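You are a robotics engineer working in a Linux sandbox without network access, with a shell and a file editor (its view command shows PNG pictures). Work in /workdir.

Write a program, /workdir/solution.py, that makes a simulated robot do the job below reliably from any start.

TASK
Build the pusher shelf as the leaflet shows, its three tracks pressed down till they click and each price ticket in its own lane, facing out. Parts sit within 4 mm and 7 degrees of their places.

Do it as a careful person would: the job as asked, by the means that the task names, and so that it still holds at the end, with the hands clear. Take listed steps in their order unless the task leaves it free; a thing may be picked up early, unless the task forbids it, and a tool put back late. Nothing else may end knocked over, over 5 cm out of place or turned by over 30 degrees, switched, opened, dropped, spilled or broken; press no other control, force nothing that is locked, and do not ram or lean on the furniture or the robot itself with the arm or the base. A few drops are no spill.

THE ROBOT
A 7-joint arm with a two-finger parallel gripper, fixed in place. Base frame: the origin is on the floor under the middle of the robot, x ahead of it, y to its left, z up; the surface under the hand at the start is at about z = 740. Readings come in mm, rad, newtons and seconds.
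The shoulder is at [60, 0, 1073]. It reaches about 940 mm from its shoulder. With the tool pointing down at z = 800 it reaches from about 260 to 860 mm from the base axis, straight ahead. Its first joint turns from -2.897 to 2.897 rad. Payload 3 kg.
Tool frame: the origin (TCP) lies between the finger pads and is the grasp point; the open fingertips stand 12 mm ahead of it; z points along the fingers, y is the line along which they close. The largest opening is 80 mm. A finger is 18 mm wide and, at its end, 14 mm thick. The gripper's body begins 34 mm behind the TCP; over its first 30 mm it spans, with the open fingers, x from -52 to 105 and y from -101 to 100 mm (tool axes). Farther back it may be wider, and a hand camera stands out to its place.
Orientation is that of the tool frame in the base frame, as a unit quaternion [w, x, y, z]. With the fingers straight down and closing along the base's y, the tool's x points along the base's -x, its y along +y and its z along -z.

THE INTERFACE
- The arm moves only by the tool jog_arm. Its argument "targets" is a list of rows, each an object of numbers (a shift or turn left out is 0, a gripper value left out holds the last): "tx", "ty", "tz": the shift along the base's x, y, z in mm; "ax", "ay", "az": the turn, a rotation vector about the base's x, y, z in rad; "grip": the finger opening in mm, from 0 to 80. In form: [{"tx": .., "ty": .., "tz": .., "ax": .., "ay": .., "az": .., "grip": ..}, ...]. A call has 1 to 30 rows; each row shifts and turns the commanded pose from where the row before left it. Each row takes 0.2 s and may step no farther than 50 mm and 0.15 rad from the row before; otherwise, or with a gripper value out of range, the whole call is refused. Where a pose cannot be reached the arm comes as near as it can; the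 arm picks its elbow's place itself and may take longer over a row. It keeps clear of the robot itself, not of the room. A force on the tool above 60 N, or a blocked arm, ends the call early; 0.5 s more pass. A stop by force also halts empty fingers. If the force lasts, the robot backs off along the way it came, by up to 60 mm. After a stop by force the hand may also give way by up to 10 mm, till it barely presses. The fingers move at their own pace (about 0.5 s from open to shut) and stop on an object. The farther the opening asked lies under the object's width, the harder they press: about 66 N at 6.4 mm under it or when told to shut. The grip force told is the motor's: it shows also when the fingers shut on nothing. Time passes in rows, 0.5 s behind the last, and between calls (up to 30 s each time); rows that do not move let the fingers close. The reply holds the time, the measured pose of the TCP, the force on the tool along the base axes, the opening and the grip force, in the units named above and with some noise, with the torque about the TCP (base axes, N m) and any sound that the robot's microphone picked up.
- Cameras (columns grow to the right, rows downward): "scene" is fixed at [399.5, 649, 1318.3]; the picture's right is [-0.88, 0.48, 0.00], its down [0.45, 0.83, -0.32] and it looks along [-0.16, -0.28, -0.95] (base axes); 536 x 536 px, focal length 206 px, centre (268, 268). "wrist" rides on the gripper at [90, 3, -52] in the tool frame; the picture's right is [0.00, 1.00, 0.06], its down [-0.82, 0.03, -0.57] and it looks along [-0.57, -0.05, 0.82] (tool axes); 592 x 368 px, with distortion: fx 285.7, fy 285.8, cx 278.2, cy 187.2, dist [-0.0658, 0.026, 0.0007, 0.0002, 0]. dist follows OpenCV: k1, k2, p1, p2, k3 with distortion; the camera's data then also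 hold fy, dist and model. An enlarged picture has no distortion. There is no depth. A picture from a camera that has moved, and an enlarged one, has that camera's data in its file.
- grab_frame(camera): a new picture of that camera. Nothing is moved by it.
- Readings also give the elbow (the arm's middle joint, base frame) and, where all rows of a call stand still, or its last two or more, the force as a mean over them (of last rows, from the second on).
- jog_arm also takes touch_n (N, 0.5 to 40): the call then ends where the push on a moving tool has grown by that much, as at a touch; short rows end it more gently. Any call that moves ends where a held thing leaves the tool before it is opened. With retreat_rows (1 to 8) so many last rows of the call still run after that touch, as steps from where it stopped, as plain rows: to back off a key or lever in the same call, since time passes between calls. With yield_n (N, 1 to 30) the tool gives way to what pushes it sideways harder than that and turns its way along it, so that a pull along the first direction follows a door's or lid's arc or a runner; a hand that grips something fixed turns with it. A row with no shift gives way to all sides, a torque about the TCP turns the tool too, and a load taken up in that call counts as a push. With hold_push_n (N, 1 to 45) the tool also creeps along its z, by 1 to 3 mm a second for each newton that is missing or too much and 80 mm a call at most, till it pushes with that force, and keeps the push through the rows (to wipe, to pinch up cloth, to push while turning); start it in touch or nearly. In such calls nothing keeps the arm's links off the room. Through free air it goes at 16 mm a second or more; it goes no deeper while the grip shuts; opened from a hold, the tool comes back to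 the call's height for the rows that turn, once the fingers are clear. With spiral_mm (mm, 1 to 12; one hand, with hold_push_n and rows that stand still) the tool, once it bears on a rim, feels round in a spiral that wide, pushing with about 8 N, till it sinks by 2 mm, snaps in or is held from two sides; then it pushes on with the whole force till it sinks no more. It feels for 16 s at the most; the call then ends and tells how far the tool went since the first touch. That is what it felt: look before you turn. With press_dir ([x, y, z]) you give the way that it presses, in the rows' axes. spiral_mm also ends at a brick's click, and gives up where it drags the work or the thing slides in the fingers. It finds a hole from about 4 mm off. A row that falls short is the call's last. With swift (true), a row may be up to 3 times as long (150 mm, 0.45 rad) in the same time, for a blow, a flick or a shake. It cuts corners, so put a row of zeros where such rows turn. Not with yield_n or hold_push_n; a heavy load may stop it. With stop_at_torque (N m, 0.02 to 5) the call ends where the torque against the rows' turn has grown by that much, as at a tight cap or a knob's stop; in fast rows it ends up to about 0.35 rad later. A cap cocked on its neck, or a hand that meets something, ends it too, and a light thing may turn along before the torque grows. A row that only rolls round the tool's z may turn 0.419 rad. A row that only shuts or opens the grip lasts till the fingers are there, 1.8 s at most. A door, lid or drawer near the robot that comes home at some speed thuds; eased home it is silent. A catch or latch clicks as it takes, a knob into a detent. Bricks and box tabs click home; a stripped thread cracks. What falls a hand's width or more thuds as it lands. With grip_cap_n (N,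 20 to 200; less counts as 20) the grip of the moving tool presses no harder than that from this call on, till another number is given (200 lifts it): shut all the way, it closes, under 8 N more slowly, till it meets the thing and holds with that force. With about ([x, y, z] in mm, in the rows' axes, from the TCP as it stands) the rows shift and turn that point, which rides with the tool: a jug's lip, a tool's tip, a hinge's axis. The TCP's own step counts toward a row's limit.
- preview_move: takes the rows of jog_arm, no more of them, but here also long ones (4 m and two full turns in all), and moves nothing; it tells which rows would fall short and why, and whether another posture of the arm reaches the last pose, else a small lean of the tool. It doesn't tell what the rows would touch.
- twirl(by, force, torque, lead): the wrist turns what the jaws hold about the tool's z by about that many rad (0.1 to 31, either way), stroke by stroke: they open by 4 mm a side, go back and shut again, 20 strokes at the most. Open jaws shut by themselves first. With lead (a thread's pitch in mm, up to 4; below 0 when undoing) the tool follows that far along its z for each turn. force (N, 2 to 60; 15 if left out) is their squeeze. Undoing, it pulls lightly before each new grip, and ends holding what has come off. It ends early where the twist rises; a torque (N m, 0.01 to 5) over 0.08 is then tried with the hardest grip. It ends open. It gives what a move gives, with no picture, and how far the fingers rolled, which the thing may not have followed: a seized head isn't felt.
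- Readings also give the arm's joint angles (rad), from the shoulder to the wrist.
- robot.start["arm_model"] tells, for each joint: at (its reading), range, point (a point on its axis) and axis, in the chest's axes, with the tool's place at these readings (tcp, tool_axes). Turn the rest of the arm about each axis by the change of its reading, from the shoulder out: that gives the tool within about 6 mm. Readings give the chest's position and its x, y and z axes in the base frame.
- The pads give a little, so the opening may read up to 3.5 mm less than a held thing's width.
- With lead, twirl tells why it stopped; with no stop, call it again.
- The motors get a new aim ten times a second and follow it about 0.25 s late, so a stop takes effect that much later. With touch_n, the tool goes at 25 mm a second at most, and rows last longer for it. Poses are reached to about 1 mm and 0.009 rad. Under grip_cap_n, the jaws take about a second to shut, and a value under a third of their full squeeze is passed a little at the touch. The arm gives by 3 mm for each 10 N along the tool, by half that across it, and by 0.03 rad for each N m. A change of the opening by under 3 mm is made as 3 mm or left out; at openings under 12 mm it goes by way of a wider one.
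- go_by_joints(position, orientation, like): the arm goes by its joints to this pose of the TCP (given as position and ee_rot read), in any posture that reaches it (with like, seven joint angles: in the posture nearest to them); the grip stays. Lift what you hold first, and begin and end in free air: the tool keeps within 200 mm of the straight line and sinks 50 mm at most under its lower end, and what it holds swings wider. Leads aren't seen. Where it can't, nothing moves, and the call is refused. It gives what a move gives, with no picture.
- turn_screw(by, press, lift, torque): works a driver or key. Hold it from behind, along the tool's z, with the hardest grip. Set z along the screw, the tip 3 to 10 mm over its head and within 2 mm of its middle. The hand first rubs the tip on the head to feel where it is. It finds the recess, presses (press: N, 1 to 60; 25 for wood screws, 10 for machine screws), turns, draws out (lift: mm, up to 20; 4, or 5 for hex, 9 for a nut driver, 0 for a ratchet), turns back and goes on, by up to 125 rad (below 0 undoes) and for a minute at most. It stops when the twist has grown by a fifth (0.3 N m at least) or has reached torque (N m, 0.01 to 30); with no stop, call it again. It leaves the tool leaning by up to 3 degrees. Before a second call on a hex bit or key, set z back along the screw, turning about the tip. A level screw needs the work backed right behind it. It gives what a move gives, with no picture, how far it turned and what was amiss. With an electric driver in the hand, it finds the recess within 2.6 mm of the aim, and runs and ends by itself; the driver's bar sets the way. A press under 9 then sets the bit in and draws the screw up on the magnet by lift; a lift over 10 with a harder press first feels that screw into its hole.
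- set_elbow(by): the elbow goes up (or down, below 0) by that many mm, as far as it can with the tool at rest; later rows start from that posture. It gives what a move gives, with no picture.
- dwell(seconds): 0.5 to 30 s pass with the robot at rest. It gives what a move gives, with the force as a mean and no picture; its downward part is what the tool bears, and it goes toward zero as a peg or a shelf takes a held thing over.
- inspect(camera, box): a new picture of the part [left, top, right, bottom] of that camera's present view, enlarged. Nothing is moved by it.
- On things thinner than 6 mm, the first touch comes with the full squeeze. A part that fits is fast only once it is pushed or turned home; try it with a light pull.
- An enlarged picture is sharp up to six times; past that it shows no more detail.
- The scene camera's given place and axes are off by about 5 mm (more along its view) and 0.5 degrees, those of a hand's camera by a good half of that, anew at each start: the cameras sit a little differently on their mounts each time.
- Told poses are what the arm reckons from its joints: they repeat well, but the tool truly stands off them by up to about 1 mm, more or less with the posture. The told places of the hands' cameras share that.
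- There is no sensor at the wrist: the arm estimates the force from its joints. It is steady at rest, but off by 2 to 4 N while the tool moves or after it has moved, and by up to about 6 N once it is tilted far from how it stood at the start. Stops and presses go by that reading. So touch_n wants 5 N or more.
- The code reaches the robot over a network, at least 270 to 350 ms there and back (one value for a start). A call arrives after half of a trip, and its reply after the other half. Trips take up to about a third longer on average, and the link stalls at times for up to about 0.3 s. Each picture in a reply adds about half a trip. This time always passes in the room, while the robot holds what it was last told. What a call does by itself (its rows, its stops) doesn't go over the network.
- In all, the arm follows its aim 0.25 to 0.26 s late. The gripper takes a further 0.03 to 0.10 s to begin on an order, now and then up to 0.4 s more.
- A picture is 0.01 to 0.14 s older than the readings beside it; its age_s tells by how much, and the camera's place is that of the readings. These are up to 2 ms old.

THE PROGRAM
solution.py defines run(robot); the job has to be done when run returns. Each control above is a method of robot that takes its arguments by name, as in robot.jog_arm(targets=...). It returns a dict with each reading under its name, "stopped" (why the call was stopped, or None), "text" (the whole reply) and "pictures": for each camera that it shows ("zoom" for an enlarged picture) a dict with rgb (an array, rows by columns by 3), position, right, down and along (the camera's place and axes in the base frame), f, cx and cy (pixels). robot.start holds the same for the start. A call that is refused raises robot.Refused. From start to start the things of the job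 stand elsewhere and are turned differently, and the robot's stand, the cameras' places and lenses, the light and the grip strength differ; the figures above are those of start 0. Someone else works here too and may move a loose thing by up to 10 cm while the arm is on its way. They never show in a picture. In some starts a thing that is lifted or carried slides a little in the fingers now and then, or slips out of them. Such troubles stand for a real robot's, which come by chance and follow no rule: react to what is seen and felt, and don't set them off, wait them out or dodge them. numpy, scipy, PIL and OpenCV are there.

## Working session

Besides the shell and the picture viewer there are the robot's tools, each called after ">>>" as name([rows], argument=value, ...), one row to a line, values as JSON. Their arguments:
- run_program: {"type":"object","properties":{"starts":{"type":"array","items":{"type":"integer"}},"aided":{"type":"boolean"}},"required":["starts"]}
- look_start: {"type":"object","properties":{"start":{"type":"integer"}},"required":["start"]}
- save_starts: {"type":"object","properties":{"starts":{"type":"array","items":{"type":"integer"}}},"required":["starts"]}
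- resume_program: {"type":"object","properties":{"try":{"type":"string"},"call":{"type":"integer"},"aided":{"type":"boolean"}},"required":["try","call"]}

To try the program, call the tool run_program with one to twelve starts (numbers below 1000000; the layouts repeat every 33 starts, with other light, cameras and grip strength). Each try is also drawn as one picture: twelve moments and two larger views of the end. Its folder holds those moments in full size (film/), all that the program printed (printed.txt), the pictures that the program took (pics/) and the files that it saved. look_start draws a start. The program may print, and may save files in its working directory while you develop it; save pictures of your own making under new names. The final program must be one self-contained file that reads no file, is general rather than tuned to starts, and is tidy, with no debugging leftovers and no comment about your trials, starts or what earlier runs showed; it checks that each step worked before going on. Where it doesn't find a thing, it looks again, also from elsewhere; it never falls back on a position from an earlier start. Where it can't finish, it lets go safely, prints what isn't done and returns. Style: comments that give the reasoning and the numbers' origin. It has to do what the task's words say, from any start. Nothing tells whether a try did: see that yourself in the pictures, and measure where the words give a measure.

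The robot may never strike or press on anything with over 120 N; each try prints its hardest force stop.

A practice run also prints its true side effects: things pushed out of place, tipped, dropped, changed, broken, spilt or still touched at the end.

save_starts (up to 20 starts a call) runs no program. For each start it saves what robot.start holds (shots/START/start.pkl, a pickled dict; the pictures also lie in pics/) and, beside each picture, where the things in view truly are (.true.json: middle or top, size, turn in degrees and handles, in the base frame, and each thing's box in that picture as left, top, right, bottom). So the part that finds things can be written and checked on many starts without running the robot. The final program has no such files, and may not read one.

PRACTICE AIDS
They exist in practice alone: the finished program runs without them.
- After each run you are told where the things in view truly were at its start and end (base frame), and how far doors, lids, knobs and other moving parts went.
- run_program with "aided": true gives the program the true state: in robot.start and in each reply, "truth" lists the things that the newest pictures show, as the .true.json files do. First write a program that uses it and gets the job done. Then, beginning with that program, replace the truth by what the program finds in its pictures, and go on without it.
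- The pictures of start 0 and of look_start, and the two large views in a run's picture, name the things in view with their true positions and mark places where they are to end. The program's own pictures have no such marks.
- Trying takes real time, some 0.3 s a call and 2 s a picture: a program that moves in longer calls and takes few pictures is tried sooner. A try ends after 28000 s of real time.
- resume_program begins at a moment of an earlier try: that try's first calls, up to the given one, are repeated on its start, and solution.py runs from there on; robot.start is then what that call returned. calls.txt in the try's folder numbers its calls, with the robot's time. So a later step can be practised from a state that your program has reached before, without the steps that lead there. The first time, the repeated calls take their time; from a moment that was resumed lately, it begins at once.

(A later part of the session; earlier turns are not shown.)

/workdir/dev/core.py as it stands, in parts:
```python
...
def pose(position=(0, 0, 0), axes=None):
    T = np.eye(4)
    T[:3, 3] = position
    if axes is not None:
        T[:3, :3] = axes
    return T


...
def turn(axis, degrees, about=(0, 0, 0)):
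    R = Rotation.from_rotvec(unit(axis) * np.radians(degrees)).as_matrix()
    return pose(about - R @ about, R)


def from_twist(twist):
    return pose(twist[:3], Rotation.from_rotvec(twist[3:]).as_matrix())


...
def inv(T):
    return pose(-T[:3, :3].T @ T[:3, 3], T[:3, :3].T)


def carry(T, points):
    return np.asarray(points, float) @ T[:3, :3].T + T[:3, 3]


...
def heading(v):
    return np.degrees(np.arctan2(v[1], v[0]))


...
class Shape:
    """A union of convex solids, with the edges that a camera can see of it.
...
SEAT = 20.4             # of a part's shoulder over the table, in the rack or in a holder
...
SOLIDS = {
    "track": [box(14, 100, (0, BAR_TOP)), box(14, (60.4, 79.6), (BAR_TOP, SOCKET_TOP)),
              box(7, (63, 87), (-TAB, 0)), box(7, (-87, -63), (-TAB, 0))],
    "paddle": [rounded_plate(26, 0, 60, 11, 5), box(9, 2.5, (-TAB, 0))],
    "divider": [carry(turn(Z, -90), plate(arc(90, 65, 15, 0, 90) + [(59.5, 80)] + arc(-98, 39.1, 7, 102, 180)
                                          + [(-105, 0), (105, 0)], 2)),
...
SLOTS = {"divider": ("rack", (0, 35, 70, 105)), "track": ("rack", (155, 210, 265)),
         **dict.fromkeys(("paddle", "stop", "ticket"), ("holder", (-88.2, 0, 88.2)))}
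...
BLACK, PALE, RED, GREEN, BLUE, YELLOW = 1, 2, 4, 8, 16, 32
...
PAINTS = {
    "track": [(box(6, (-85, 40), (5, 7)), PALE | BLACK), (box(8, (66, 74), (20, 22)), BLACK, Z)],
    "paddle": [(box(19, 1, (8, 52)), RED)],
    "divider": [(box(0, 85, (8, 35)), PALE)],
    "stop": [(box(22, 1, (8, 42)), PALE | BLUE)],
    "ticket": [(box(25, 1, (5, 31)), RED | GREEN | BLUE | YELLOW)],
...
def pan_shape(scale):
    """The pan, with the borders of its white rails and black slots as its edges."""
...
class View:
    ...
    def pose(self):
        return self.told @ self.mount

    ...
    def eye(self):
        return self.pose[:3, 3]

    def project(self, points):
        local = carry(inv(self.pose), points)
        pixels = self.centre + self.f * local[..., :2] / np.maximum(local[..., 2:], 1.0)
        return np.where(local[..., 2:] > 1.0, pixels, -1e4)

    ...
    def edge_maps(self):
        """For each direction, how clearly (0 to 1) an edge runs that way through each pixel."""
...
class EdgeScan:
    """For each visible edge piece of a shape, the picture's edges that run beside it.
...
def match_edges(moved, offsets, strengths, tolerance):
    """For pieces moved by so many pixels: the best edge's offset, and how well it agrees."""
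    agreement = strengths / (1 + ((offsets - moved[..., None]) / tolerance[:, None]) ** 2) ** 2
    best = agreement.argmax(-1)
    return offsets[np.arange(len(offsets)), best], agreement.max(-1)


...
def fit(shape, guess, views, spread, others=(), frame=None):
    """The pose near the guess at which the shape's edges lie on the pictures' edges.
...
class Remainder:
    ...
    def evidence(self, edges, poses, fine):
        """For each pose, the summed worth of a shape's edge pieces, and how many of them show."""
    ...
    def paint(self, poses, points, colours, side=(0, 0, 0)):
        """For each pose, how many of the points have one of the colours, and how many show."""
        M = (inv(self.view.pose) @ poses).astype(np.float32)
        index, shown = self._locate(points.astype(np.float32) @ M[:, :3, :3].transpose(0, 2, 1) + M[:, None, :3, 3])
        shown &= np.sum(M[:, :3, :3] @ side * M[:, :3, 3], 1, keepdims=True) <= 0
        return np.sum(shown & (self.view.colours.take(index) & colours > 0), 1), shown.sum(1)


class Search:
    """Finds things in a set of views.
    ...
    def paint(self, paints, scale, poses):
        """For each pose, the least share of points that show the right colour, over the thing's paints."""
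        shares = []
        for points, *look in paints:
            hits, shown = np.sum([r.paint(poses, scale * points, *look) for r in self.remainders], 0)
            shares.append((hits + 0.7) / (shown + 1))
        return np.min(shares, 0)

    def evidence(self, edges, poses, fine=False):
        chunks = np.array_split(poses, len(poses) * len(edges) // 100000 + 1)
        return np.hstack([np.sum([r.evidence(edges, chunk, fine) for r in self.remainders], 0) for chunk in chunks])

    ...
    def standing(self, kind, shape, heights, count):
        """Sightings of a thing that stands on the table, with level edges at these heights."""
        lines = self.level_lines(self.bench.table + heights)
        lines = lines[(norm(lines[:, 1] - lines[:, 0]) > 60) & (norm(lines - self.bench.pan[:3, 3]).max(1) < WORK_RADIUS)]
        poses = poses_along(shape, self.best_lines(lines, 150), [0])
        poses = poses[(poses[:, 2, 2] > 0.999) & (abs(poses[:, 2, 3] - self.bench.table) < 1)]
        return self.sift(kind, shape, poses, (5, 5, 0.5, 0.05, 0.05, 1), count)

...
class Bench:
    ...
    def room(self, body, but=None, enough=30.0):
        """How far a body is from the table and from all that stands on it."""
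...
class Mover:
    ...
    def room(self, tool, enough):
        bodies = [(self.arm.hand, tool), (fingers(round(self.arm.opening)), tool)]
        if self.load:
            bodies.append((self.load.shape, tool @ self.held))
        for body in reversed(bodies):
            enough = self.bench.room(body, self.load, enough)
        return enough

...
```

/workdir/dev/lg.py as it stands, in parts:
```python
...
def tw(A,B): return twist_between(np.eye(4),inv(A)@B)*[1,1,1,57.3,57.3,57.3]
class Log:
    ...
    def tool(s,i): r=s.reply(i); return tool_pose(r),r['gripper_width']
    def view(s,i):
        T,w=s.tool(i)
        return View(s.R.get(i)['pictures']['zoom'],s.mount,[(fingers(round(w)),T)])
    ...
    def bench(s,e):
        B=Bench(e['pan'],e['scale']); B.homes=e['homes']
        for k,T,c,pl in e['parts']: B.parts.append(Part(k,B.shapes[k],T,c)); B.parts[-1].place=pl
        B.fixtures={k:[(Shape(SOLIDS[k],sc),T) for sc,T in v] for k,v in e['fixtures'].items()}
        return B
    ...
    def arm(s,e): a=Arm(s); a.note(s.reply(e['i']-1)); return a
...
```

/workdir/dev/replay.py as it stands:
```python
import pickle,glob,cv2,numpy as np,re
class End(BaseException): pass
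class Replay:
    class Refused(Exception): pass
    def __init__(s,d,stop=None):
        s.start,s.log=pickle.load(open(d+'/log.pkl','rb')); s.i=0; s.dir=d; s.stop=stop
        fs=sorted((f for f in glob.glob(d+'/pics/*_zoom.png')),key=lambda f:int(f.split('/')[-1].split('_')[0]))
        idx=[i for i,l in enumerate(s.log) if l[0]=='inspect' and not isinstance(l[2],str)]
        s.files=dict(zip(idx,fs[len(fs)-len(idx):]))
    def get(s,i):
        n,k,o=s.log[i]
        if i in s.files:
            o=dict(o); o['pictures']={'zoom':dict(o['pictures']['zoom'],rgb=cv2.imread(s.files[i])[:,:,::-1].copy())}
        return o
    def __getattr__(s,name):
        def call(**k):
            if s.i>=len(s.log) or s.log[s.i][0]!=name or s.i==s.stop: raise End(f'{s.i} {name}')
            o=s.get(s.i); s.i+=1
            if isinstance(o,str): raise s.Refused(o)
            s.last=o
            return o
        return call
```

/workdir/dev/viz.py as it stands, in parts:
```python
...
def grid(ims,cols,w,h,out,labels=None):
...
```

```bash
cd /workdir && cat src/a_geom.py src/b_models.py; head -18 runs/012_start3/ev.txt | cut -c1-150
```

```text
import collections
import contextlib
import functools
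import itertools

import cv2
import numpy as np
from scipy.ndimage import grey_closing, maximum_filter1d
from scipy.optimize import least_squares
from scipy.spatial import ConvexHull
from scipy.spatial.transform import Rotation

# ----------------------------------------------------------------------------
# Poses: 4 x 4 matrices, lengths in mm. Angles are in degrees, except in
# rotation vectors and joint readings.
# ----------------------------------------------------------------------------

X, Y, Z = np.eye(3)


def pose(position=(0, 0, 0), axes=None):
    T = np.eye(4)
    T[:3, 3] = position
    if axes is not None:
        T[:3, :3] = axes
    return T


def shift(x=0.0, y=0.0, z=0.0):
    return pose((x, y, z))


def turn(axis, degrees, about=(0, 0, 0)):
    R = Rotation.from_rotvec(unit(axis) * np.radians(degrees)).as_matrix()
    return pose(about - R @ about, R)


def from_twist(twist):
    return pose(twist[:3], Rotation.from_rotvec(twist[3:]).as_matrix())


def nudged(T, twist):
    """T shifted and turned about its own origin, along the outer frame's axes."""
    return pose(T[:3, 3] + twist[:3], Rotation.from_rotvec(twist[3:]).as_matrix() @ T[:3, :3])


def twist_between(A, B):
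    """The twist for which nudged(A, twist) is B."""
    return np.r_[B[:3, 3] - A[:3, 3], Rotation.from_matrix(B[:3, :3] @ A[:3, :3].T).as_rotvec()]


def apart(A, B):
    """Distance and angle between two poses."""
    twist = twist_between(A, B)
    return norm(twist[:3]), np.degrees(norm(twist[3:]))


def inv(T):
    return pose(-T[:3, :3].T @ T[:3, 3], T[:3, :3].T)


def carry(T, points):
    return np.asarray(points, float) @ T[:3, :3].T + T[:3, 3]


def norm(v):
    return np.linalg.norm(v, axis=-1)


def unit(v):
    v = np.asarray(v, float)
    return v / np.maximum(norm(v), 1e-9)[..., None]


def heading(v):
    return np.degrees(np.arctan2(v[1], v[0]))


def angle(a, b):
    return np.degrees(np.arccos(np.clip(unit(a) @ unit(b), -1, 1)))


# ----------------------------------------------------------------------------
# Shapes
# ----------------------------------------------------------------------------

def box(xs, ys, zs):
    """Corners of a box; a single number stands for plus and minus that much."""
    spans = [(-s, s) if np.isscalar(s) else s for s in (xs, ys, zs)]
    return np.array(list(itertools.product(*spans)), float)


def plate(outline, half):
    """Corners of a plate with an (x, z) outline and a thickness along y."""
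    return np.array([(x, y, z) for x, z in outline for y in (-half, half)], float)


def arc(x, z, radius, start, end):
    a = np.radians(np.linspace(start, end, 4))
    return list(zip(x + radius * np.cos(a), z + radius * np.sin(a)))


def rounded_plate(half_width, foot, top, radius, half):
    x, z = half_width - radius, top - radius
    corners = arc(x, z, radius, 0, 90) + arc(-x, z, radius, 90, 180)
    return plate(corners + [(-half_width, foot), (half_width, foot)], half)


def levers(points):
    """How far the points reach out from each of the three axes."""
    return np.sqrt(np.sum(points ** 2, 1)[:, None] - points ** 2).max(0)


def hull_edges(corners):
    """Rows of (one end, other end, normals of the two faces that meet there)."""
    hull = ConvexHull(corners)
    normals = hull.equations[:, :3]
    for i, neighbours in enumerate(hull.neighbors):
        for k, j in enumerate(neighbours):
            if i < j and normals[i] @ normals[j] < 0.9999:
                a, b = corners[np.delete(hull.simplices[i], k)]
                yield a, b, normals[i], normals[j]


class Shape:
    """A union of convex solids, with the edges that a camera can see of it.

    Edges are cut into short pieces, so that a piece may be hidden by itself.
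    Where `marks` are given they replace the solids' edges: they are borders of
    white against black, as (end, end, the way they face, the way to the black).
    """

    def __init__(self, solids, scale=1.0, marks=None, piece=16.0):
        self.scale = scale
        self.solids = [scale * s for s in solids]
        self.corners = np.vstack(self.solids)
        self.centre = (self.corners.min(0) + self.corners.max(0)) / 2
        self.radius = norm(self.corners - self.centre).max()
        self.planes = [np.unique(ConvexHull(s).equations.round(6), axis=0) for s in self.solids]
        self.marked = marks is not None
        pieces = []
        for a, b, n1, n2 in marks or [e for s in solids for e in hull_edges(s)]:
            cuts = scale * np.linspace(a, b, int(np.ceil(norm(np.subtract(b, a)) / piece)) + 1)
            pieces += [(p, q, n1, n2) for p, q in zip(cuts, cuts[1:])]
        self.edges = np.array(pieces, float)

    def bare(self):
        """Without marks, and without the tabs under z = 0: no shape has the slots that they go into."""
        return Shape([s for s in self.solids if self.marked or s[:, 2].max() > 0])

    def skeleton(self):
        """Points along all edges, closer together than the thinnest part is thick."""
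        return np.vstack([np.linspace(a, b, int(norm(b - a) / 3.5) + 2)
                          for solid in self.solids for a, b, _, _ in hull_edges(solid)])

    def spread(self, mm):
        """Shifts along and turns about its axes that each move the shape's corners by so many mm."""
        return np.r_[mm, mm, mm, np.degrees(mm / levers(self.corners - self.centre))]

    def distance(self, points):
        """Distance of points from the shape: below 0 inside, too short off a corner."""
        return np.min([(points @ p[:, :3].T + p[:, 3]).max(-1) for p in self.planes], axis=0)

    def hides(self, points, eye, margin):
        """Which lines of sight from the points to the eye cross the shape, grown by margin."""
        hidden = np.zeros(len(points), bool)
        for planes in self.planes:
            here = points @ planes[:, :3].T + planes[:, 3] - margin
            there = planes[:, :3] @ eye + planes[:, 3] - margin
            with np.errstate(divide="ignore", invalid="ignore"):
                crossing = here / (here - there)
            enter = np.where(here > 0, np.where(there > 0, 2, crossing), 0).max(1)
            leave = np.where((here <= 0) & (there > 0), crossing, 1).min(1)
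            hidden |= enter < leave
        return hidden


def gap(one, other, enough=30.0):
    """The room between two (shape, pose) pairs, up to `enough`; below 0 where they overlap."""
    for (a, A), (b, B) in ((one, other), (other, one)):
        T = inv(B) @ A
        if norm(carry(T, a.centre) - b.centre) > a.radius + b.radius + max(enough, 0):
            break
        points = carry(T, a.skeleton)
        near = np.all(abs(points - b.centre) < np.ptp(b.corners, axis=0) / 2 + max(enough, 0), axis=1)
        if near.any():
            enough = min(enough, b.distance(points[near]).min())
    return enough


# ----------------------------------------------------------------------------
# The kit, measured by triangulation in enlarged pictures. Its parts share one
# scale, which differs by some percent from kit to kit and is read off the pan.
# Each part's frame lies as the pan's does once the part is in place: x to the
# right, y to the rear, z up from the shoulder on which it sits.
# ----------------------------------------------------------------------------

LANES = (-84.0, 0.0, 84.0)
DIVIDER_LINES = (-126.0, -42.0, 42.0, 126.0)
FRONT_RAIL, REAR_RAIL, STOP_RAIL, TICKET_RAIL = -54.0, 96.0, -97.0, -125.0
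RAIL_HALF_WIDTHS = {FRONT_RAIL: 18.1, REAR_RAIL: 18.1, STOP_RAIL: 8.3, TICKET_RAIL: 8.0}
PAN_HALF_WIDTH, PAN_HEIGHT, RAIL_HEIGHT = 136.7, 24.4, 11.3
SEAT = 20.4             # of a part's shoulder over the table, in the rack or in a holder
CHAMFER = 2.0           # of every slot: the aim has to be better than this
TAB = 11.5              # how far a tab or peg goes into its slot
SOCKET_Y, BAR_TOP, SOCKET_TOP = 70.0, 12.0, 24.0
SHEET = shift(z=2) @ turn(X, 60)    # the leaflet's face, from the middle of its lower edge

SOLIDS = {
    "track": [box(14, 100, (0, BAR_TOP)), box(14, (60.4, 79.6), (BAR_TOP, SOCKET_TOP)),
              box(7, (63, 87), (-TAB, 0)), box(7, (-87, -63), (-TAB, 0))],
    "paddle": [rounded_plate(26, 0, 60, 11, 5), box(9, 2.5, (-TAB, 0))],
    "divider": [carry(turn(Z, -90), plate(arc(90, 65, 15, 0, 90) + [(59.5, 80)] + arc(-98, 39.1, 7, 102, 180)
                                          + [(-105, 0), (105, 0)], 2)),
                box(2, (63, 87), (-TAB, 0)), box(2, (-87, -63), (-TAB, 0))],
    "stop": [rounded_plate(30, 0, 50, 7.5, 2.5), box(20, 2.5, (-TAB, 0))],
    "ticket": [box(29, 4, (0, 34)), box(15, 2.5, (-TAB, 0))],
    # These stand on the table, at z = 0. The rack has its first slot at x = 0.
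    "rack": [box((-14, 283), 99.5, (0, 8.5)), box((-14, 283), (57, 93), (8.5, SEAT)), box((-14, 283), (-93, -57), (8.5, SEAT))],
    "holder": [box(135.5, 25.5, (0, 16.5))],
    "leaflet": [carry(SHEET, box(210, (0, 300), (-2, 0)))],
}
# Where the parts sit in the rack and in the holders, as they come.
SLOTS = {"divider": ("rack", (0, 35, 70, 105)), "track": ("rack", (155, 210, 265)),
         **dict.fromkeys(("paddle", "stop", "ticket"), ("holder", (-88.2, 0, 88.2)))}

# Points of each thing, the colours that may show there and, where it matters, from which side.
BLACK, PALE, RED, GREEN, BLUE, YELLOW = 1, 2, 4, 8, 16, 32
TICKET_COLOURS = {"red": RED, "green": GREEN, "blue": BLUE}
PAINTS = {
    "track": [(box(6, (-85, 40), (5, 7)), PALE | BLACK), (box(8, (66, 74), (20, 22)), BLACK, Z)],
    "paddle": [(box(19, 1, (8, 52)), RED)],
    "divider": [(box(0, 85, (8, 35)), PALE)],
    "stop": [(box(22, 1, (8, 42)), PALE | BLUE)],
    "ticket": [(box(25, 1, (5, 31)), RED | GREEN | BLUE | YELLOW)],
    "rack": [(box((130, 240), 75, (19, 20)), BLUE)],
    "holder": [(box(44, 20, (15, 16)), PALE | BLACK)],
    "leaflet": [(carry(SHEET, box(205, (20, 290), 0)), PALE)],
}

# Where the leaflet has each kind of part on the pan, in the order of its steps.
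MIDWAY = (FRONT_RAIL + REAR_RAIL) / 2
PLACES = {
    "track": [(x, MIDWAY, 0) for x in LANES],
    "paddle": [(x, MIDWAY + SOCKET_Y, SOCKET_TOP) for x in LANES],
    "divider": [(x, MIDWAY, 0) for x in DIVIDER_LINES],
    "stop": [(x, STOP_RAIL, 0) for x in LANES],
    "ticket": [(x, TICKET_RAIL, 0) for x in LANES],
}


def pan_shape(scale):
    """The pan, with the borders of its white rails and black slots as its edges."""
    slots = [(x, y, 7.2, 12.3) for x in LANES for y in (FRONT_RAIL, REAR_RAIL)]
    slots += [(x, y, 2.1, 12.3) for x in DIVIDER_LINES for y in (FRONT_RAIL, REAR_RAIL)]
    slots += [(x, STOP_RAIL, 20.2, 2.7) for x in LANES]
    marks = []
    for x, y, half_x, half_y in slots:
        for out, side in ((half_x * X, half_y * Y), (half_y * Y, half_x * X)):
            for way in (out, -out):
                middle = way + (x, y, -CHAMFER)
                marks.append((middle - side, middle + side, unit(Z - 1.2 * unit(way)), -unit(way)))
    for y, way in itertools.product((FRONT_RAIL, REAR_RAIL, STOP_RAIL), (-1, 1)):
        side, end = y + way * RAIL_HALF_WIDTHS[y], way * PAN_HALF_WIDTH
        marks += [((-130, side, 0), (130, side, 0), -way * Y, way * Y),
                  ((-130, side, -RAIL_HEIGHT), (130, side, -RAIL_HEIGHT), unit(way * Y - 0.35 * Z), way * Y),
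                  ((end, y - 7, 0), (end, y + 7, 0), -way * X, way * X)]
    solids = [box(PAN_HALF_WIDTH, 133, (-PAN_HEIGHT, -RAIL_HEIGHT))]
    solids += [box(PAN_HALF_WIDTH, (y - half, y + half), (-RAIL_HEIGHT, 0)) for y, half in RAIL_HALF_WIDTHS.items()]
    return Shape(solids, scale, marks, piece=26)


0@2 guess score=0.79
1@18 leaflet c=((104,0.38,1.02),(65,0.22,0.92))
2@20 order best=(0.08,(0,2,1)) second=0.04
3@36 rack c=((324,0.17),(86,0.09))
4@36 holder c=((76,0.30),(64,0.27),(49,0.29),(34,0.13))
5@36 found divider c=((69,0.24),(63,0.21),(60,0.21),(60,0.20))
6@36 found ticket c=((26,0.23),(25,0.19),(24,0.23),(14.15,0.18),(11.78,0.15),(8.14,0.10))
7@36 found paddle c=((25,0.27),(25,0.26),(25,0.26))
8@36 found stop c=((27,0.19),(26,0.24),(23,0.19))
9@36 found track c=((64,0.22))
10@36 found track c=((71,0.20))
11@36 found track c=((69,0.21))
12@36 stock 
13@42 locate kind=track c=((43,0.20)) d=[-0.0 0.1 0.4]
14@42 plan part=track way=29:12>12s(0)
15@48 take short=0.50 off=[0.4 -0.2 -0.7 -0.0 0.1 0.1] w=29 opening=28
16@49 A q=0.94 d=[0.3 -1.2 0.3 -0.3 0.0 0.2]
17@50 haul n=55 top=188
```

```bash
cd /workdir && cat > /tmp/x.py <<'E'
import sys; sys.path.insert(0,'dev')
from lg import *
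ims=[]
for nm in('12:7','12:3'):
    L=Log(nm); e=L.ev[4]; B=L.bench(e)
    v=L.view(21)
    gx, gy = (cv2.Sobel(v.log, cv2.CV_32F, *order, scale=0.25) for order in ((1, 0), (0, 1)))
    xx, yy, xy = (cv2.GaussianBlur((a * b).mean(2), (0, 0), 0.7) for a, b in ((gx, gx), (gy, gy), (gx, gy)))
    power = np.hypot(xx - yy, 2 * xy)
    print(nm,v.size,v.f,np.sqrt(8*np.percentile(power,30)), v.rgb.mean())
    ims+=[v.rgb.astype(np.uint8), np.dstack([(255*v.edge_maps.max(0)).astype(np.uint8)]*3)]
    for a,b in v.segments: cv2.line(ims[-1],tuple(np.rint(a).astype(int).tolist()),tuple(np.rint(b).astype(int).tolist()),(255,0,0),1)
grid(ims,2,800,500,'/tmp/a.png',['']*4)
E
python /tmp/x.py
```

```text
12:7 [592 373] 245.2 0.037734937 146.79497
12:3 [592 373] 225.1 0.022839433 150.16824
```

View /tmp/a.png

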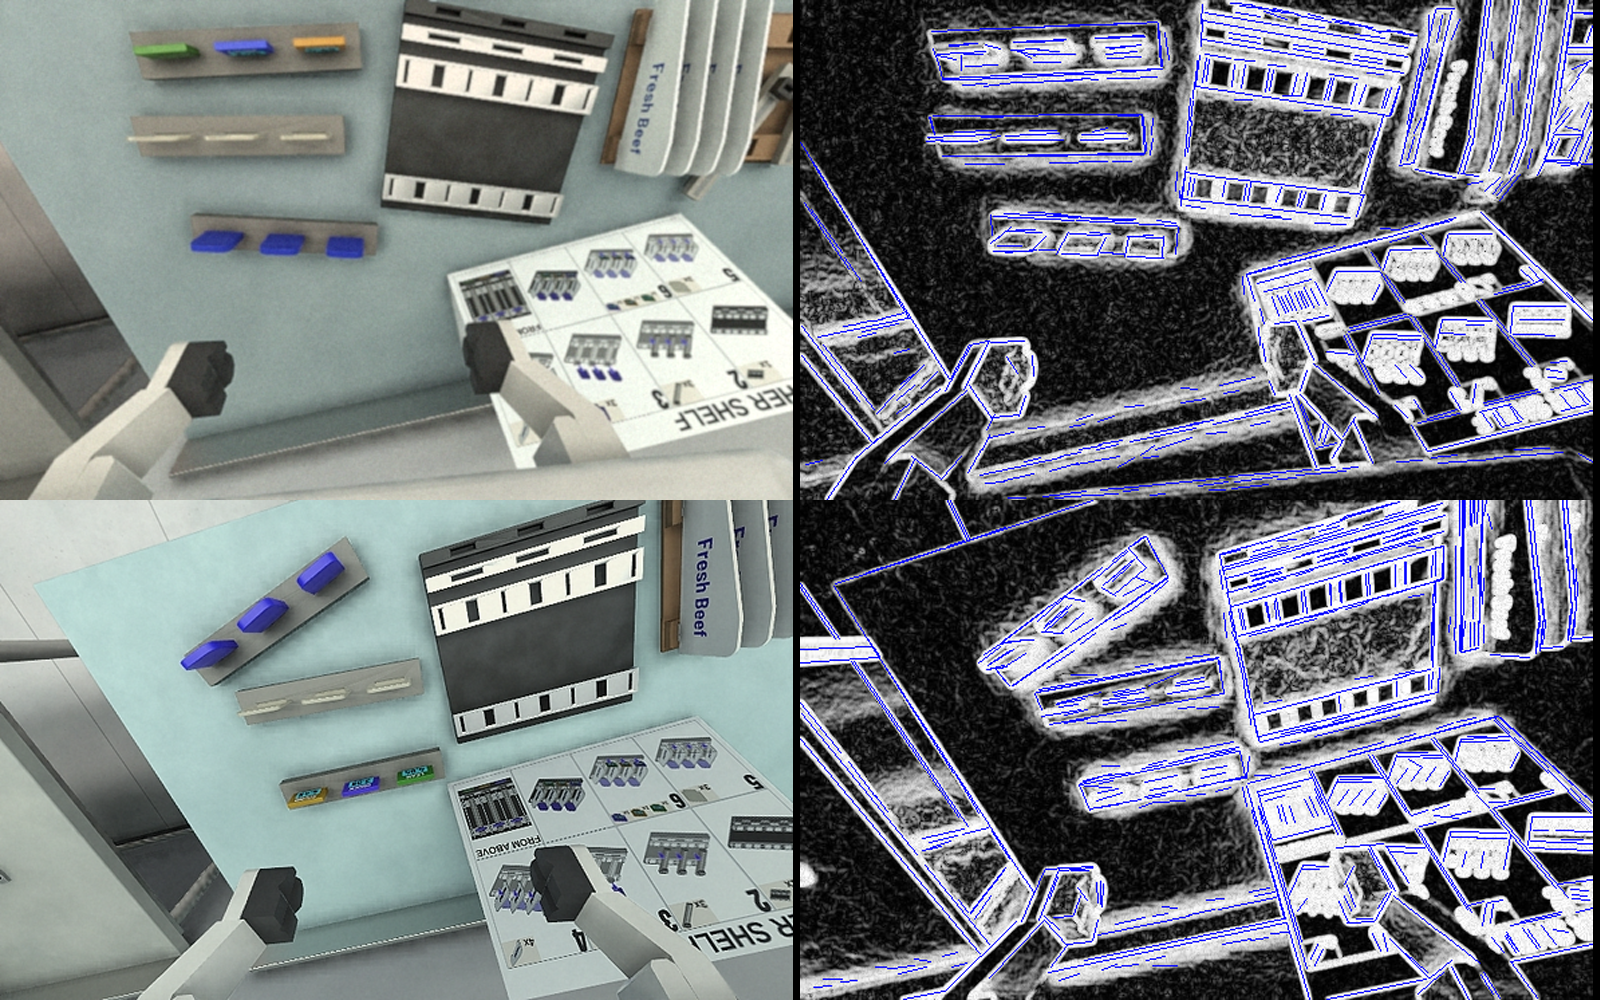

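```bash
cd /workdir && cat > /tmp/x.py <<'E'
import sys; sys.path.insert(0,'dev')
from lg import *
ims=[]
lut=np.zeros((64,3),np.uint8); lut[BLACK]=0; lut[PALE]=200; lut[RED]=(0,0,255); lut[GREEN]=(0,255,0); lut[BLUE]=(255,0,0); lut[YELLOW]=(0,255,255)
L=Log('12:7')
for i in (21,31):
    v=L.view(i)
    ims+=[v.rgb.astype(np.uint8)[...,::-1].copy(), lut[v.colours]]
grid(ims,2,600,380,'/tmp/a.png',['']*4)
E
python /tmp/x.py; ls runs shots | head -80 | tr '\n' ' '
```

```text
runs: 002_start1 004_start0 005_start0 006_start0 007_start1 008_start12 008_start15 008_start16 008_start2 008_start25 008_start26 008_start27 008_start28 008_start29 008_start3 008_start7 008_start9 009_start1 010_start0 010_start12 010_start16 010_start2 010_start26 010_start3 010_start7 010_start9 011_start3 012_start3 012_start7  shots: 0 1 10 11 12 13 14 15 16 17 18 19 2 20 21 22 23 24 25 26 27 28 29 3 30 31 32 33 34 35 36 4 5 6 66 67 7 8 9 99 
```

View /tmp/a.png

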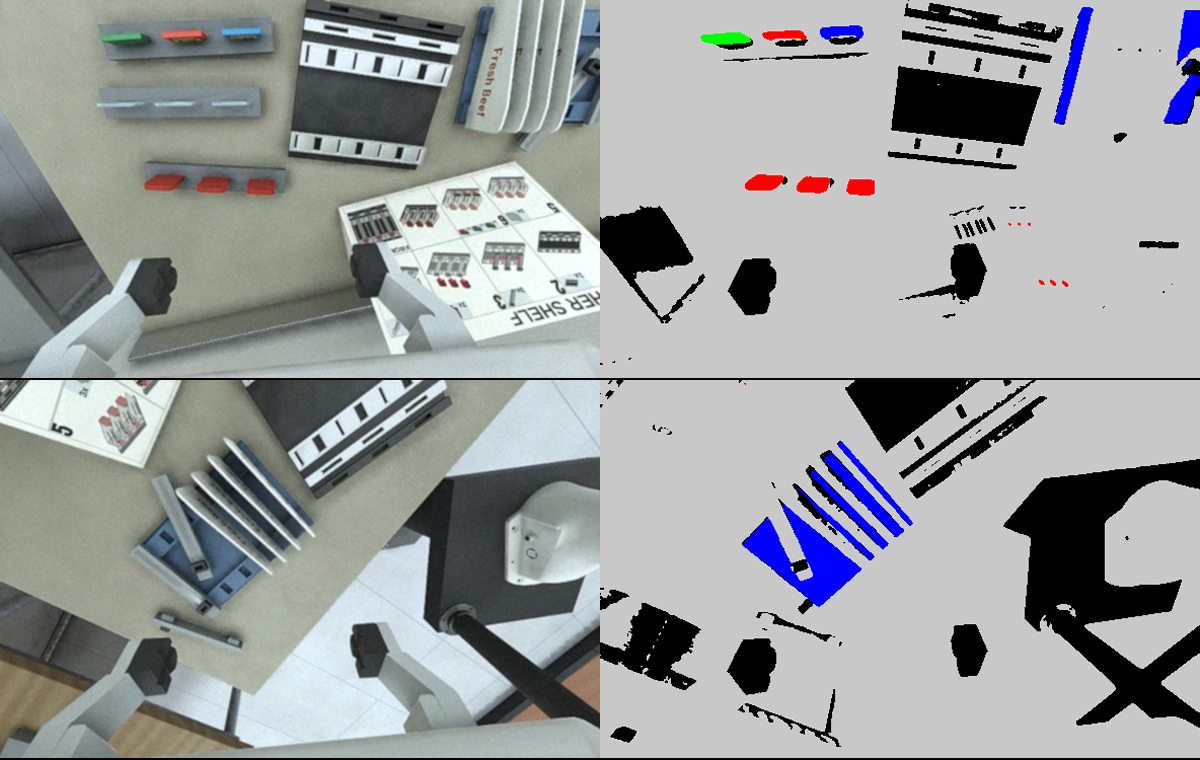

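```bash
cd /workdir && cat > /tmp/x.py <<'E'
import sys; sys.path.insert(0,'dev')
from lg import *
L=Log('12:7'); e=L.ev[3]; B=L.bench(e); B.fixtures['rack']=[]
views=[L.view(i) for i in range(21,36,2)]
def near(self, kind, shape, poses, spread):
    for guess in poses:
        F=fit(shape, guess, self.views, spread, self.known); T=F.pose
        (ev,), (sh,) = self.evidence(shape.edges, T[None], fine=True)
        print(kind,guess[:3,3],T[:3,3],'%.0f'%heading(T[:,0]),'q %.2f ev %.0f cl %.2f'%(F.quality,ev,ev/sh),self.paint(PAINTS[kind], shape.scale, T[None]),'%.1f %.1f'%(self.bench.room((shape.bare, T), self.but, 0),self.bench.room((shape, T), self.but, 5)))
        if F.quality>0.5:
            G=fit(shape,T,self.views,(5,5,5,1,1,1),self.known); (ev,), (sh,) = self.evidence(shape.edges, G.pose[None], fine=True); print('    free',tw(T,G.pose),'%.2f %.0f'%(G.quality,ev))
    return []
Search.near=near
s=Search(views,B)
full = Shape(SOLIDS["rack"] + [SOLIDS["divider"][0] + (x, 0, SEAT) for x in SLOTS["divider"][1]], B.scale)
s.standing('rack',full,np.unique(B.shapes['rack'].corners[:,2]),4)
s.standing('holder',B.shapes['holder'],np.unique(B.shapes['holder'].corners[:,2]),8)
E
python /tmp/x.py
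```

```text
rack [188.  559.9 734.5] [187.  561.6 730.9] 125 q 0.49 ev 197 cl 0.09 [0.7] -4.6 -4.6
rack [205.6 535.4 734.3] [206.2 534.3 731.5] 125 q 0.45 ev 69 cl 0.03 [0.8] -4.1 -4.1
rack [507.3 908.8 735.8] [514.1 910.2 735.9] -131 q 0.42 ev 32 cl 0.12 [0.7] -3.8 -3.8
rack [510.7 906.5 735. ] [514.  911.1 735. ] -131 q 0.42 ev 31 cl 0.11 [0.7] -3.5 -3.5
holder [629.7 276.2 735. ] [629.9 272.7 734.7] -59 q 0.62 ev 50 cl 0.23 [0.9] -0.9 -0.9
    free [-3.3  2.6 -6.7  0.6 -0.3 -0.3] 0.64 48
holder [629.3 275.2 734.9] [629.9 272.7 734.7] 121 q 0.62 ev 50 cl 0.23 [0.9] -1.0 -1.0
    free [ 3.3 -2.5 -6.6 -0.6  0.3 -0.3] 0.64 48
holder [159.6 652.3 735.6] [159.9 660.4 735.9] 38 q 0.37 ev -4 cl -0.01 [0.7] 0.0 0.1
holder [163.5 651.8 734.5] [172.8 642.5 734.5] -145 q 0.44 ev 3 cl 0.01 [0.5] -1.1 -1.1
holder [169.2 648.9 735. ] [172.8 642.3 735. ] -145 q 0.44 ev 3 cl 0.01 [0.5] -0.7 -0.7
holder [150.3 645.3 736.1] [150.4 652.9 736.3] 38 q 0.39 ev 3 cl 0.01 [0.7] 0.0 0.8
holder [164.1 652.6 736.1] [167.3 648.3 735.9] -139 q 0.36 ev 3 cl 0.01 [0.7] 0.0 0.2
holder [150.9 644.6 735.2] [150.2 653.2 735.6] -142 q 0.38 ev 3 cl 0.01 [0.7] 0.0 0.0
```

```bash
cd /workdir && cat > /tmp/x.py <<'E'
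import sys; sys.path.insert(0,'dev')
from lg import *
for nm in ('12:7','12:3'):
    L=Log(nm); e=L.ev[3]; B=L.bench(e)
    print({k:v for k,v in L.start['pictures']['wrist'].items() if k in('f','fy','cx','cy','dist')},tw(np.eye(4),L.mount))
    for i in [1,3,5,7,9,11,21,23,25,27,29,31]:
        v=L.view(i); F=fit(B.pan_shape,B.pan,[v],(6,6,0.1,.01,.01,1))
        p=L.R.get(i)['pictures']['zoom']
        print(i,v.size,'%.1f'%v.f,v.centre,p.get('fy'),'q %.2f'%F.quality,inv(v.pose)[:3,:3]@(F.pose[:3,3]-B.pan[:3,3]),v.project(B.pan[:3,3]),tw(L.tool(i)[0]@L.arm(e).lens,v.told))
E
python /tmp/x.py
```

```text
{'f': 280.6, 'cx': 291.2, 'cy': 181.5, 'fy': 280.3, 'dist': array([-0.1, -0. ,  0. ,  0. ,  0. ])} [ 3.  -0.7  0.3 -0.1 -0.1 -0.4]
1 [592 373] 245.2 [291.1 183.4] None q 0.74 [-0.5  0.1 -0. ] [275.  148.6] [ 0.4 -0.1 -0.4 -0.  -0.1  0.1]
3 [592 373] 317.1 [337.7 229.2] None q 0.78 [-0. -0. -0.] [314.2 180.4] [ 0.2 -0.5 -0.3 -0.1 -0.   0. ]
5 [592 373] 332.8 [341.7 239.5] None q 0.73 [-0.1 -0.2 -0.2] [317.3 185.8] [-0.   0.2 -0.1  0.1 -0.1 -0. ]
7 [592 373] 336.5 [338.9 241.1] None q 0.62 [-0.2  0.1  0.2] [314.2 188. ] [ 0.2  0.1 -0.   0.1 -0.1  0. ]
9 [592 373] 333.8 [340.9 239.6] None q 0.71 [ 0.2 -0.2 -0.2] [315.2 188. ] [ 0.1  0.3 -0.4  0.  -0.1  0.1]
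11 [592 373] 329.4 [322.4 235.8] None q 0.74 [0.1 0.3 0.1] [296.8 184.7] [ 0.6 -0.3 -0.1 -0.1 -0.1  0.2]
21 [592 373] 245.2 [291.1 183.4] None q 0.76 [-4.4  0.8 -0. ] [368.1  95.1] [ 0.2  0.4  0.1  0.1 -0.2 -0. ]
23 [592 373] 245.2 [291.1 183.4] None q 0.78 [-0.1  5.1  2. ] [217.7 -17.9] [-0.2  0.4  0.3  0.1 -0.  -0.1]
25 [592 373] 245.2 [291.1 183.4] None q 0.69 [-8.6  2.   0.1] [465.4  56.2] [ 0.1  0.4 -0.   0.  -0.1  0.1]
27 [592 373] 245.2 [291.1 183.4] None q 0.77 [0.3 1.9 0.7] [244.4  80.3] [ 0.1  0.1 -0.6  0.1 -0.1  0. ]
29 [592 373] 245.2 [291.1 183.4] None q 0.71 [2.5 2.8 1.3] [157.8  97.6] [-0.5  0.4 -0.9 -0.2  0.   0.4]
31 [592 373] 245.2 [291.1 183.4] None q 0.87 [-3.3  4.6  1.6] [342.6  -5.1] [-0.1  0.  -0.1  0.1  0.1  0. ]
{'f': 232.5, 'cx': 304.7, 'cy': 192.9, 'fy': 231.9, 'dist': array([-0.,  0., -0.,  0.,  0.])} [-1.7 -2.6 -0.4  0.  -0.2  0. ]
1 [592 373] 225.1 [306.2 193.3] None q 0.96 [-0.1  0.2  0.1] [303.6 151.4] [-0.2  0.1  0.2  0.  -0.   0. ]
3 [592 373] 334.9 [301.9 263.6] None q 0.97 [0.1 0.1 0. ] [295.  203.8] [-0.4  0.3  0.1 -0.1  0.1 -0. ]
5 [592 373] 328.1 [301.8 271.6] None q 0.96 [-0.2  0.1  0. ] [295.4 221.1] [ 0.1  0.   0.2 -0.   0.  -0.1]
7 [592 373] 329.0 [305.5 260.1] None q 0.70 [ 0.1 -0.1 -0.1] [299.9 206.4] [ 0.  -0.   0.3  0.1 -0.1  0. ]
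9 [592 373] 328.1 [303.3 271.6] None q 0.97 [-0.2  0.1  0.1] [303.3 215.7] [-0.1 -0.1  0.2  0.  -0.   0.1]
11 [592 373] 326.5 [307.6 264.6] None q 0.88 [ 0.2 -0.1 -0. ] [309.3 211.3] [ 0.8 -0.2 -0.2 -0.1 -0.1  0.2]
21 [592 373] 225.1 [306.2 193.3] None q 0.96 [ 0.2 -0.3 -0.1] [402.4 101.5] [ 0.2  0.   0.1  0.1  0.  -0.1]
23 [592 373] 225.1 [306.2 193.3] None q 0.98 [-0.8 -0.1 -0.1] [243.4 -15.8] [-0.1 -0.2  0.4 -0.1  0.  -0. ]
25 [592 373] 225.1 [306.2 193.3] None q 0.83 [ 0.1 -0.6 -0.2] [512.7  47.8] [ 0.1  0.3 -0.   0.1 -0.   0. ]
27 [592 373] 225.1 [306.2 193.3] None q 0.97 [-0.6  0.  -0. ] [272.2  94. ] [-0.5 -0.6  0.2 -0.1  0.   0.1]
29 [592 373] 225.1 [306.2 193.3] None q 0.87 [-0.7  0.4  0.1] [187.  113.2] [-0.4 -0.3  0.6  0.   0.3 -0. ]
31 [592 373] 225.1 [306.2 193.3] None q 0.98 [-0.1 -0.3 -0.1] [371.4 -11.5] [ 0.3 -0.1 -0.2  0.  -0.1  0.1]
```

```bash
cd /workdir && cat > /tmp/x.py <<'E'
import sys; sys.path.insert(0,'dev')
from lg import *
np.set_printoptions(precision=4)
L=Log('12:7')
print(L.start['pictures']['wrist']['dist'], L.start['pictures']['wrist']['rgb'].shape)
for i in (1,3,19): print(L.log[i][1], {k:v for k,v in L.log[i][2]['pictures']['zoom'].items() if k not in('position','right','down','along')}, L.log[i][2]['text'][:300])
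R=Replay('runs/010_start7')
print(R.start['pictures']['wrist']['f'])
for i,l in enumerate(R.log):
    if l[0] in('inspect','grab_frame'): print(i,l[0],l[1].get('box'),[(p['f'],p['cx'],p['cy']) for p in l[2]['pictures'].values()],end='; ')
E
python /tmp/x.py | cut -c1-1500; ls runs/012_start7/pics | head -4; cat runs/012_start7/pics/$(ls runs/012_start7/pics | grep zoom | grep json | head -1) | tr -d ' \n'
```

```text
[-0.0506 -0.0057  0.0003  0.0011  0.    ] (368, 592, 3)
{'camera': 'wrist', 'box': [0, 0, 592, 368]} {'f': 245.2, 'cx': 291.6, 'cy': 183.9, 'age_s': 0.111} 0.87 times; it has an f, cx and cy of its own
{'camera': 'wrist', 'box': [23, 0, 502, 298]} {'f': 317.1, 'cx': 338.2, 'cy': 229.7, 'age_s': 0.138} 1.13 times; it has an f, cx and cy of its own
{'camera': 'wrist', 'box': [163, 69, 378, 202]} {'f': 758.3, 'cx': 354.3, 'cy': 314.0, 'age_s': 0.136} 2.70 times; it has an f, cx and cy of its own
280.6
1 inspect [56, 0, 492, 271] [(354.3, 323.2, 251.7)]; 3 inspect [61, 0, 538, 296] [(320.7, 285.4, 230.1)]; 5 inspect [33, 0, 550, 322] [(291.8, 297.1, 211.8)]; 7 inspect [28, 0, 537, 316] [(297.0, 309.5, 216.0)]; 9 inspect [96, 1, 462, 228] [(429.4, 318.0, 296.9)]; 11 inspect [98, 21, 436, 231] [(469.7, 341.3, 285.6)]; 17 inspect [0, 0, 592, 368] [(245.2, 291.6, 183.9)]; 23 inspect [0, 0, 592, 368] [(245.2, 291.6, 183.9)]; 24 inspect [160, 267, 311, 418] [(684.7, 383.4, 3.5)]; 29 inspect [0, 0, 592, 368] [(245.2, 291.6, 183.9)]; 31 inspect [60, 0, 470, 254] [(378.4, 338.5, 268.1)]; 33 inspect [56, 0, 483, 265] [(362.3, 330.4, 257.2)]; 39 inspect [0, 0, 592, 368] [(245.2, 291.6, 183.9)]; 45 inspect [0, 0, 592, 368] [(245.2, 291.6, 183.9)]; 46 inspect [160, 267, 311, 418] [(684.7, 383.4, 3.5)]; 51 inspect [0, 0, 592, 368] [(245.2, 291.6, 183.9)]; 53 inspect [61, 0,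 468, 253] [(381.4, 339.5, 269.4)]; 55 inspect [57, 0, 482, 264] [(364.1, 330.6, 258.3)]; 61 inspect [0, 0, 592, 368] [(245.2, 291.6, 183.9)]; 67 inspect [0, 0, 592, 368] [(245.2, 291.6, 183.9)]; 68 inspect [160, 267, 311, 418] [(684.7, 383.4, 3.5)]; 73 inspect [0, 0, 592, 368] [(245.2, 291.6, 183.9)]; 75 inspect [71, 7, 434, 233] [(431.5, 364.2, 289.5)]; 77 inspect [46, 0, 463, 259] [(370.1, 354.3, 263.6)]; 83 inspect [0, 0, 592, 368] [(245.2, 291.6, 183.9)]; 89 inspect [0, 0, 592, 368] [(245.2, 291.6, 183.9)]; 90 inspect [215, 285, 381, 451] [(622.8, 171.1, -54.9)]; 95 inspect [0, 0, 592, 368] [(245.2, 291.6, 183.9)]
000_scene.json
000_scene.png
000_wrist.json
000_wrist.png
{"position":[305.6,365.9,1210.3],"right":[-0.8053,0.588,0.0758],"down":[0.5825,0.7613,0.2849],"along":[0.1097,0.2737,-0.9555],"f":245.2,"cx":291.6,"cy":183.9,"age_s":0.111}
```

```bash
cd /workdir && cat dev/replay.py; cat > /tmp/x.py <<'E'
import sys; sys.path.insert(0,'dev')
from lg import *
def pairs_of(views,pan,scale):
    shape=pan_shape(scale); out=[]
    for view in views:
        seen = fit(shape, pan, [view], (7,7,12,.4,.4,1.5)); seen=fit(shape,seen.pose,[view],(3,3,6,.4,.4,.5))
        scan = EdgeScan(shape, seen.pose, view, 0)
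        still = np.zeros(len(scan.middle))
        if seen.quality<0.55 or len(still)<20: continue
        offsets, agreement = match_edges(still, scan.offsets, scan.strengths, still + 2)
        out.append((view, carry(inv(seen.pose), scan.middle) / scale, scan.pixel + offsets[:, None] * scan.across, scan.across, 2 * np.sqrt(agreement * scan.weight)))
    return out
for nm in ('12:7','12:3'):
    L=Log(nm); e=L.ev[3]; B=L.bench(e); mount=L.mount
    P=pairs_of([L.view(i) for i in [3,5,7,9,11,1,13,15,17,21,23,25,27,29,31]],B.pan,B.scale)
    for n,free in ((5,[0,0,0,0]),(5,[1,0,0,0]),(99,[0,0,0,0]),(99,[1,0,0,0]),(99,[1,1,1,1])):
        pairs=P[:n]; free=np.array(free)
        def mis(x):
            mount[:]=from_twist(x[5:11]); T=pose(x[:3])@turn(Z,x[3]); k=x[11:15]*free; slack=x[15:].reshape(-1,3); o=[]
            for (v,p,px,ac,tr),l in zip(pairs,slack):
                u=(v.project(carry(T,x[4]*p)+l)-v.centre)/v.f
                u=u*(1+k[0]+k[1]*np.sum(u*u,1,keepdims=True))+k[2:]
                o.append(tr*np.sum((u*v.f+v.centre-px)*ac,1))
            return np.concatenate([*o,x[5:11]/np.repeat([2.5,.004],3),x[11:15]/0.05,slack.ravel()/.25])
        r=least_squares(mis,np.r_[B.pan[:3,3],heading(B.pan[:,0]),B.scale,np.zeros(10+3*len(pairs))],x_scale='jac',max_nfev=15); x=r.x
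        print(nm,len(pairs),'cost %.0f n %d'%(r.cost,len(r.fun)),x[:3],'s %.3f'%x[4],x[5:8],x[8:11]*57.3,x[11:15]*100)
E
python /tmp/x.py
```

```text
import pickle,glob,cv2,numpy as np,re
class End(BaseException): pass
class Replay:
    class Refused(Exception): pass
    def __init__(s,d,stop=None):
        s.start,s.log=pickle.load(open(d+'/log.pkl','rb')); s.i=0; s.dir=d; s.stop=stop
        fs=sorted((f for f in glob.glob(d+'/pics/*_zoom.png')),key=lambda f:int(f.split('/')[-1].split('_')[0]))
        idx=[i for i,l in enumerate(s.log) if l[0]=='inspect' and not isinstance(l[2],str)]
        s.files=dict(zip(idx,fs[len(fs)-len(idx):]))
    def get(s,i):
        n,k,o=s.log[i]
        if i in s.files:
            o=dict(o); o['pictures']={'zoom':dict(o['pictures']['zoom'],rgb=cv2.imread(s.files[i])[:,:,::-1].copy())}
        return o
    def __getattr__(s,name):
        def call(**k):
            if s.i>=len(s.log) or s.log[s.i][0]!=name or s.i==s.stop: raise End(f'{s.i} {name}')
            o=s.get(s.i); s.i+=1
            if isinstance(o,str): raise s.Refused(o)
            s.last=o
            return o
        return call
12:7 5 cost 287 n 629 [340.7 424.4 759. ] s 0.966 [ 3.2 -0.7  0.3] [-0.1 -0.1 -0.5] [-0. -0.  0. -0.]
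12:7 5 cost 287 n 629 [340.7 424.4 759. ] s 0.965 [ 3.2 -0.7  0.3] [-0.1 -0.1 -0.5] [ 0.  0. -0. -0.]
12:7 14 cost 560 n 1375 [340.7 424.4 759.2] s 0.988 [ 3.5  1.6 -9.1] [ 0.  -0.1 -0.1] [ 0. -0.  0. -0.]
12:7 14 cost 559 n 1375 [340.7 424.4 759.3] s 0.988 [ 3.5  1.6 -7.5] [ 0.  -0.1 -0.1] [-0.4  0.   0.  -0. ]
12:7 14 cost 553 n 1375 [340.7 424.4 759.3] s 0.988 [ 3.6  1.  -7.5] [-0.1 -0.1 -0.1] [-0.3 -0.3  0.1  0.1]
12:3 5 cost 39 n 608 [593.9 181.4 772. ] s 1.023 [-1.7 -2.6 -0.4] [ 0.  -0.2  0. ] [0. 0. 0. 0.]
12:3 5 cost 38 n 608 [593.9 181.5 771.9] s 1.021 [-1.7 -2.8 -0.5] [ 0.  -0.2 -0. ] [ 0.3  0.  -0.  -0. ]
12:3 14 cost 122 n 1399 [594.  181.4 772. ] s 1.021 [-1.8 -2.6  0.3] [ 0.1 -0.2  0.1] [-0.  0.  0. -0.]
12:3 14 cost 122 n 1399 [594.  181.4 772. ] s 1.021 [-1.8 -2.6 -0.3] [ 0.  -0.2  0.1] [ 0.2 -0.   0.  -0. ]
12:3 14 cost 121 n 1399 [594.  181.4 771.9] s 1.022 [-1.7 -2.5 -0.9] [-0.  -0.2  0.1] [ 0.3 -0.   0.   0.1]
```

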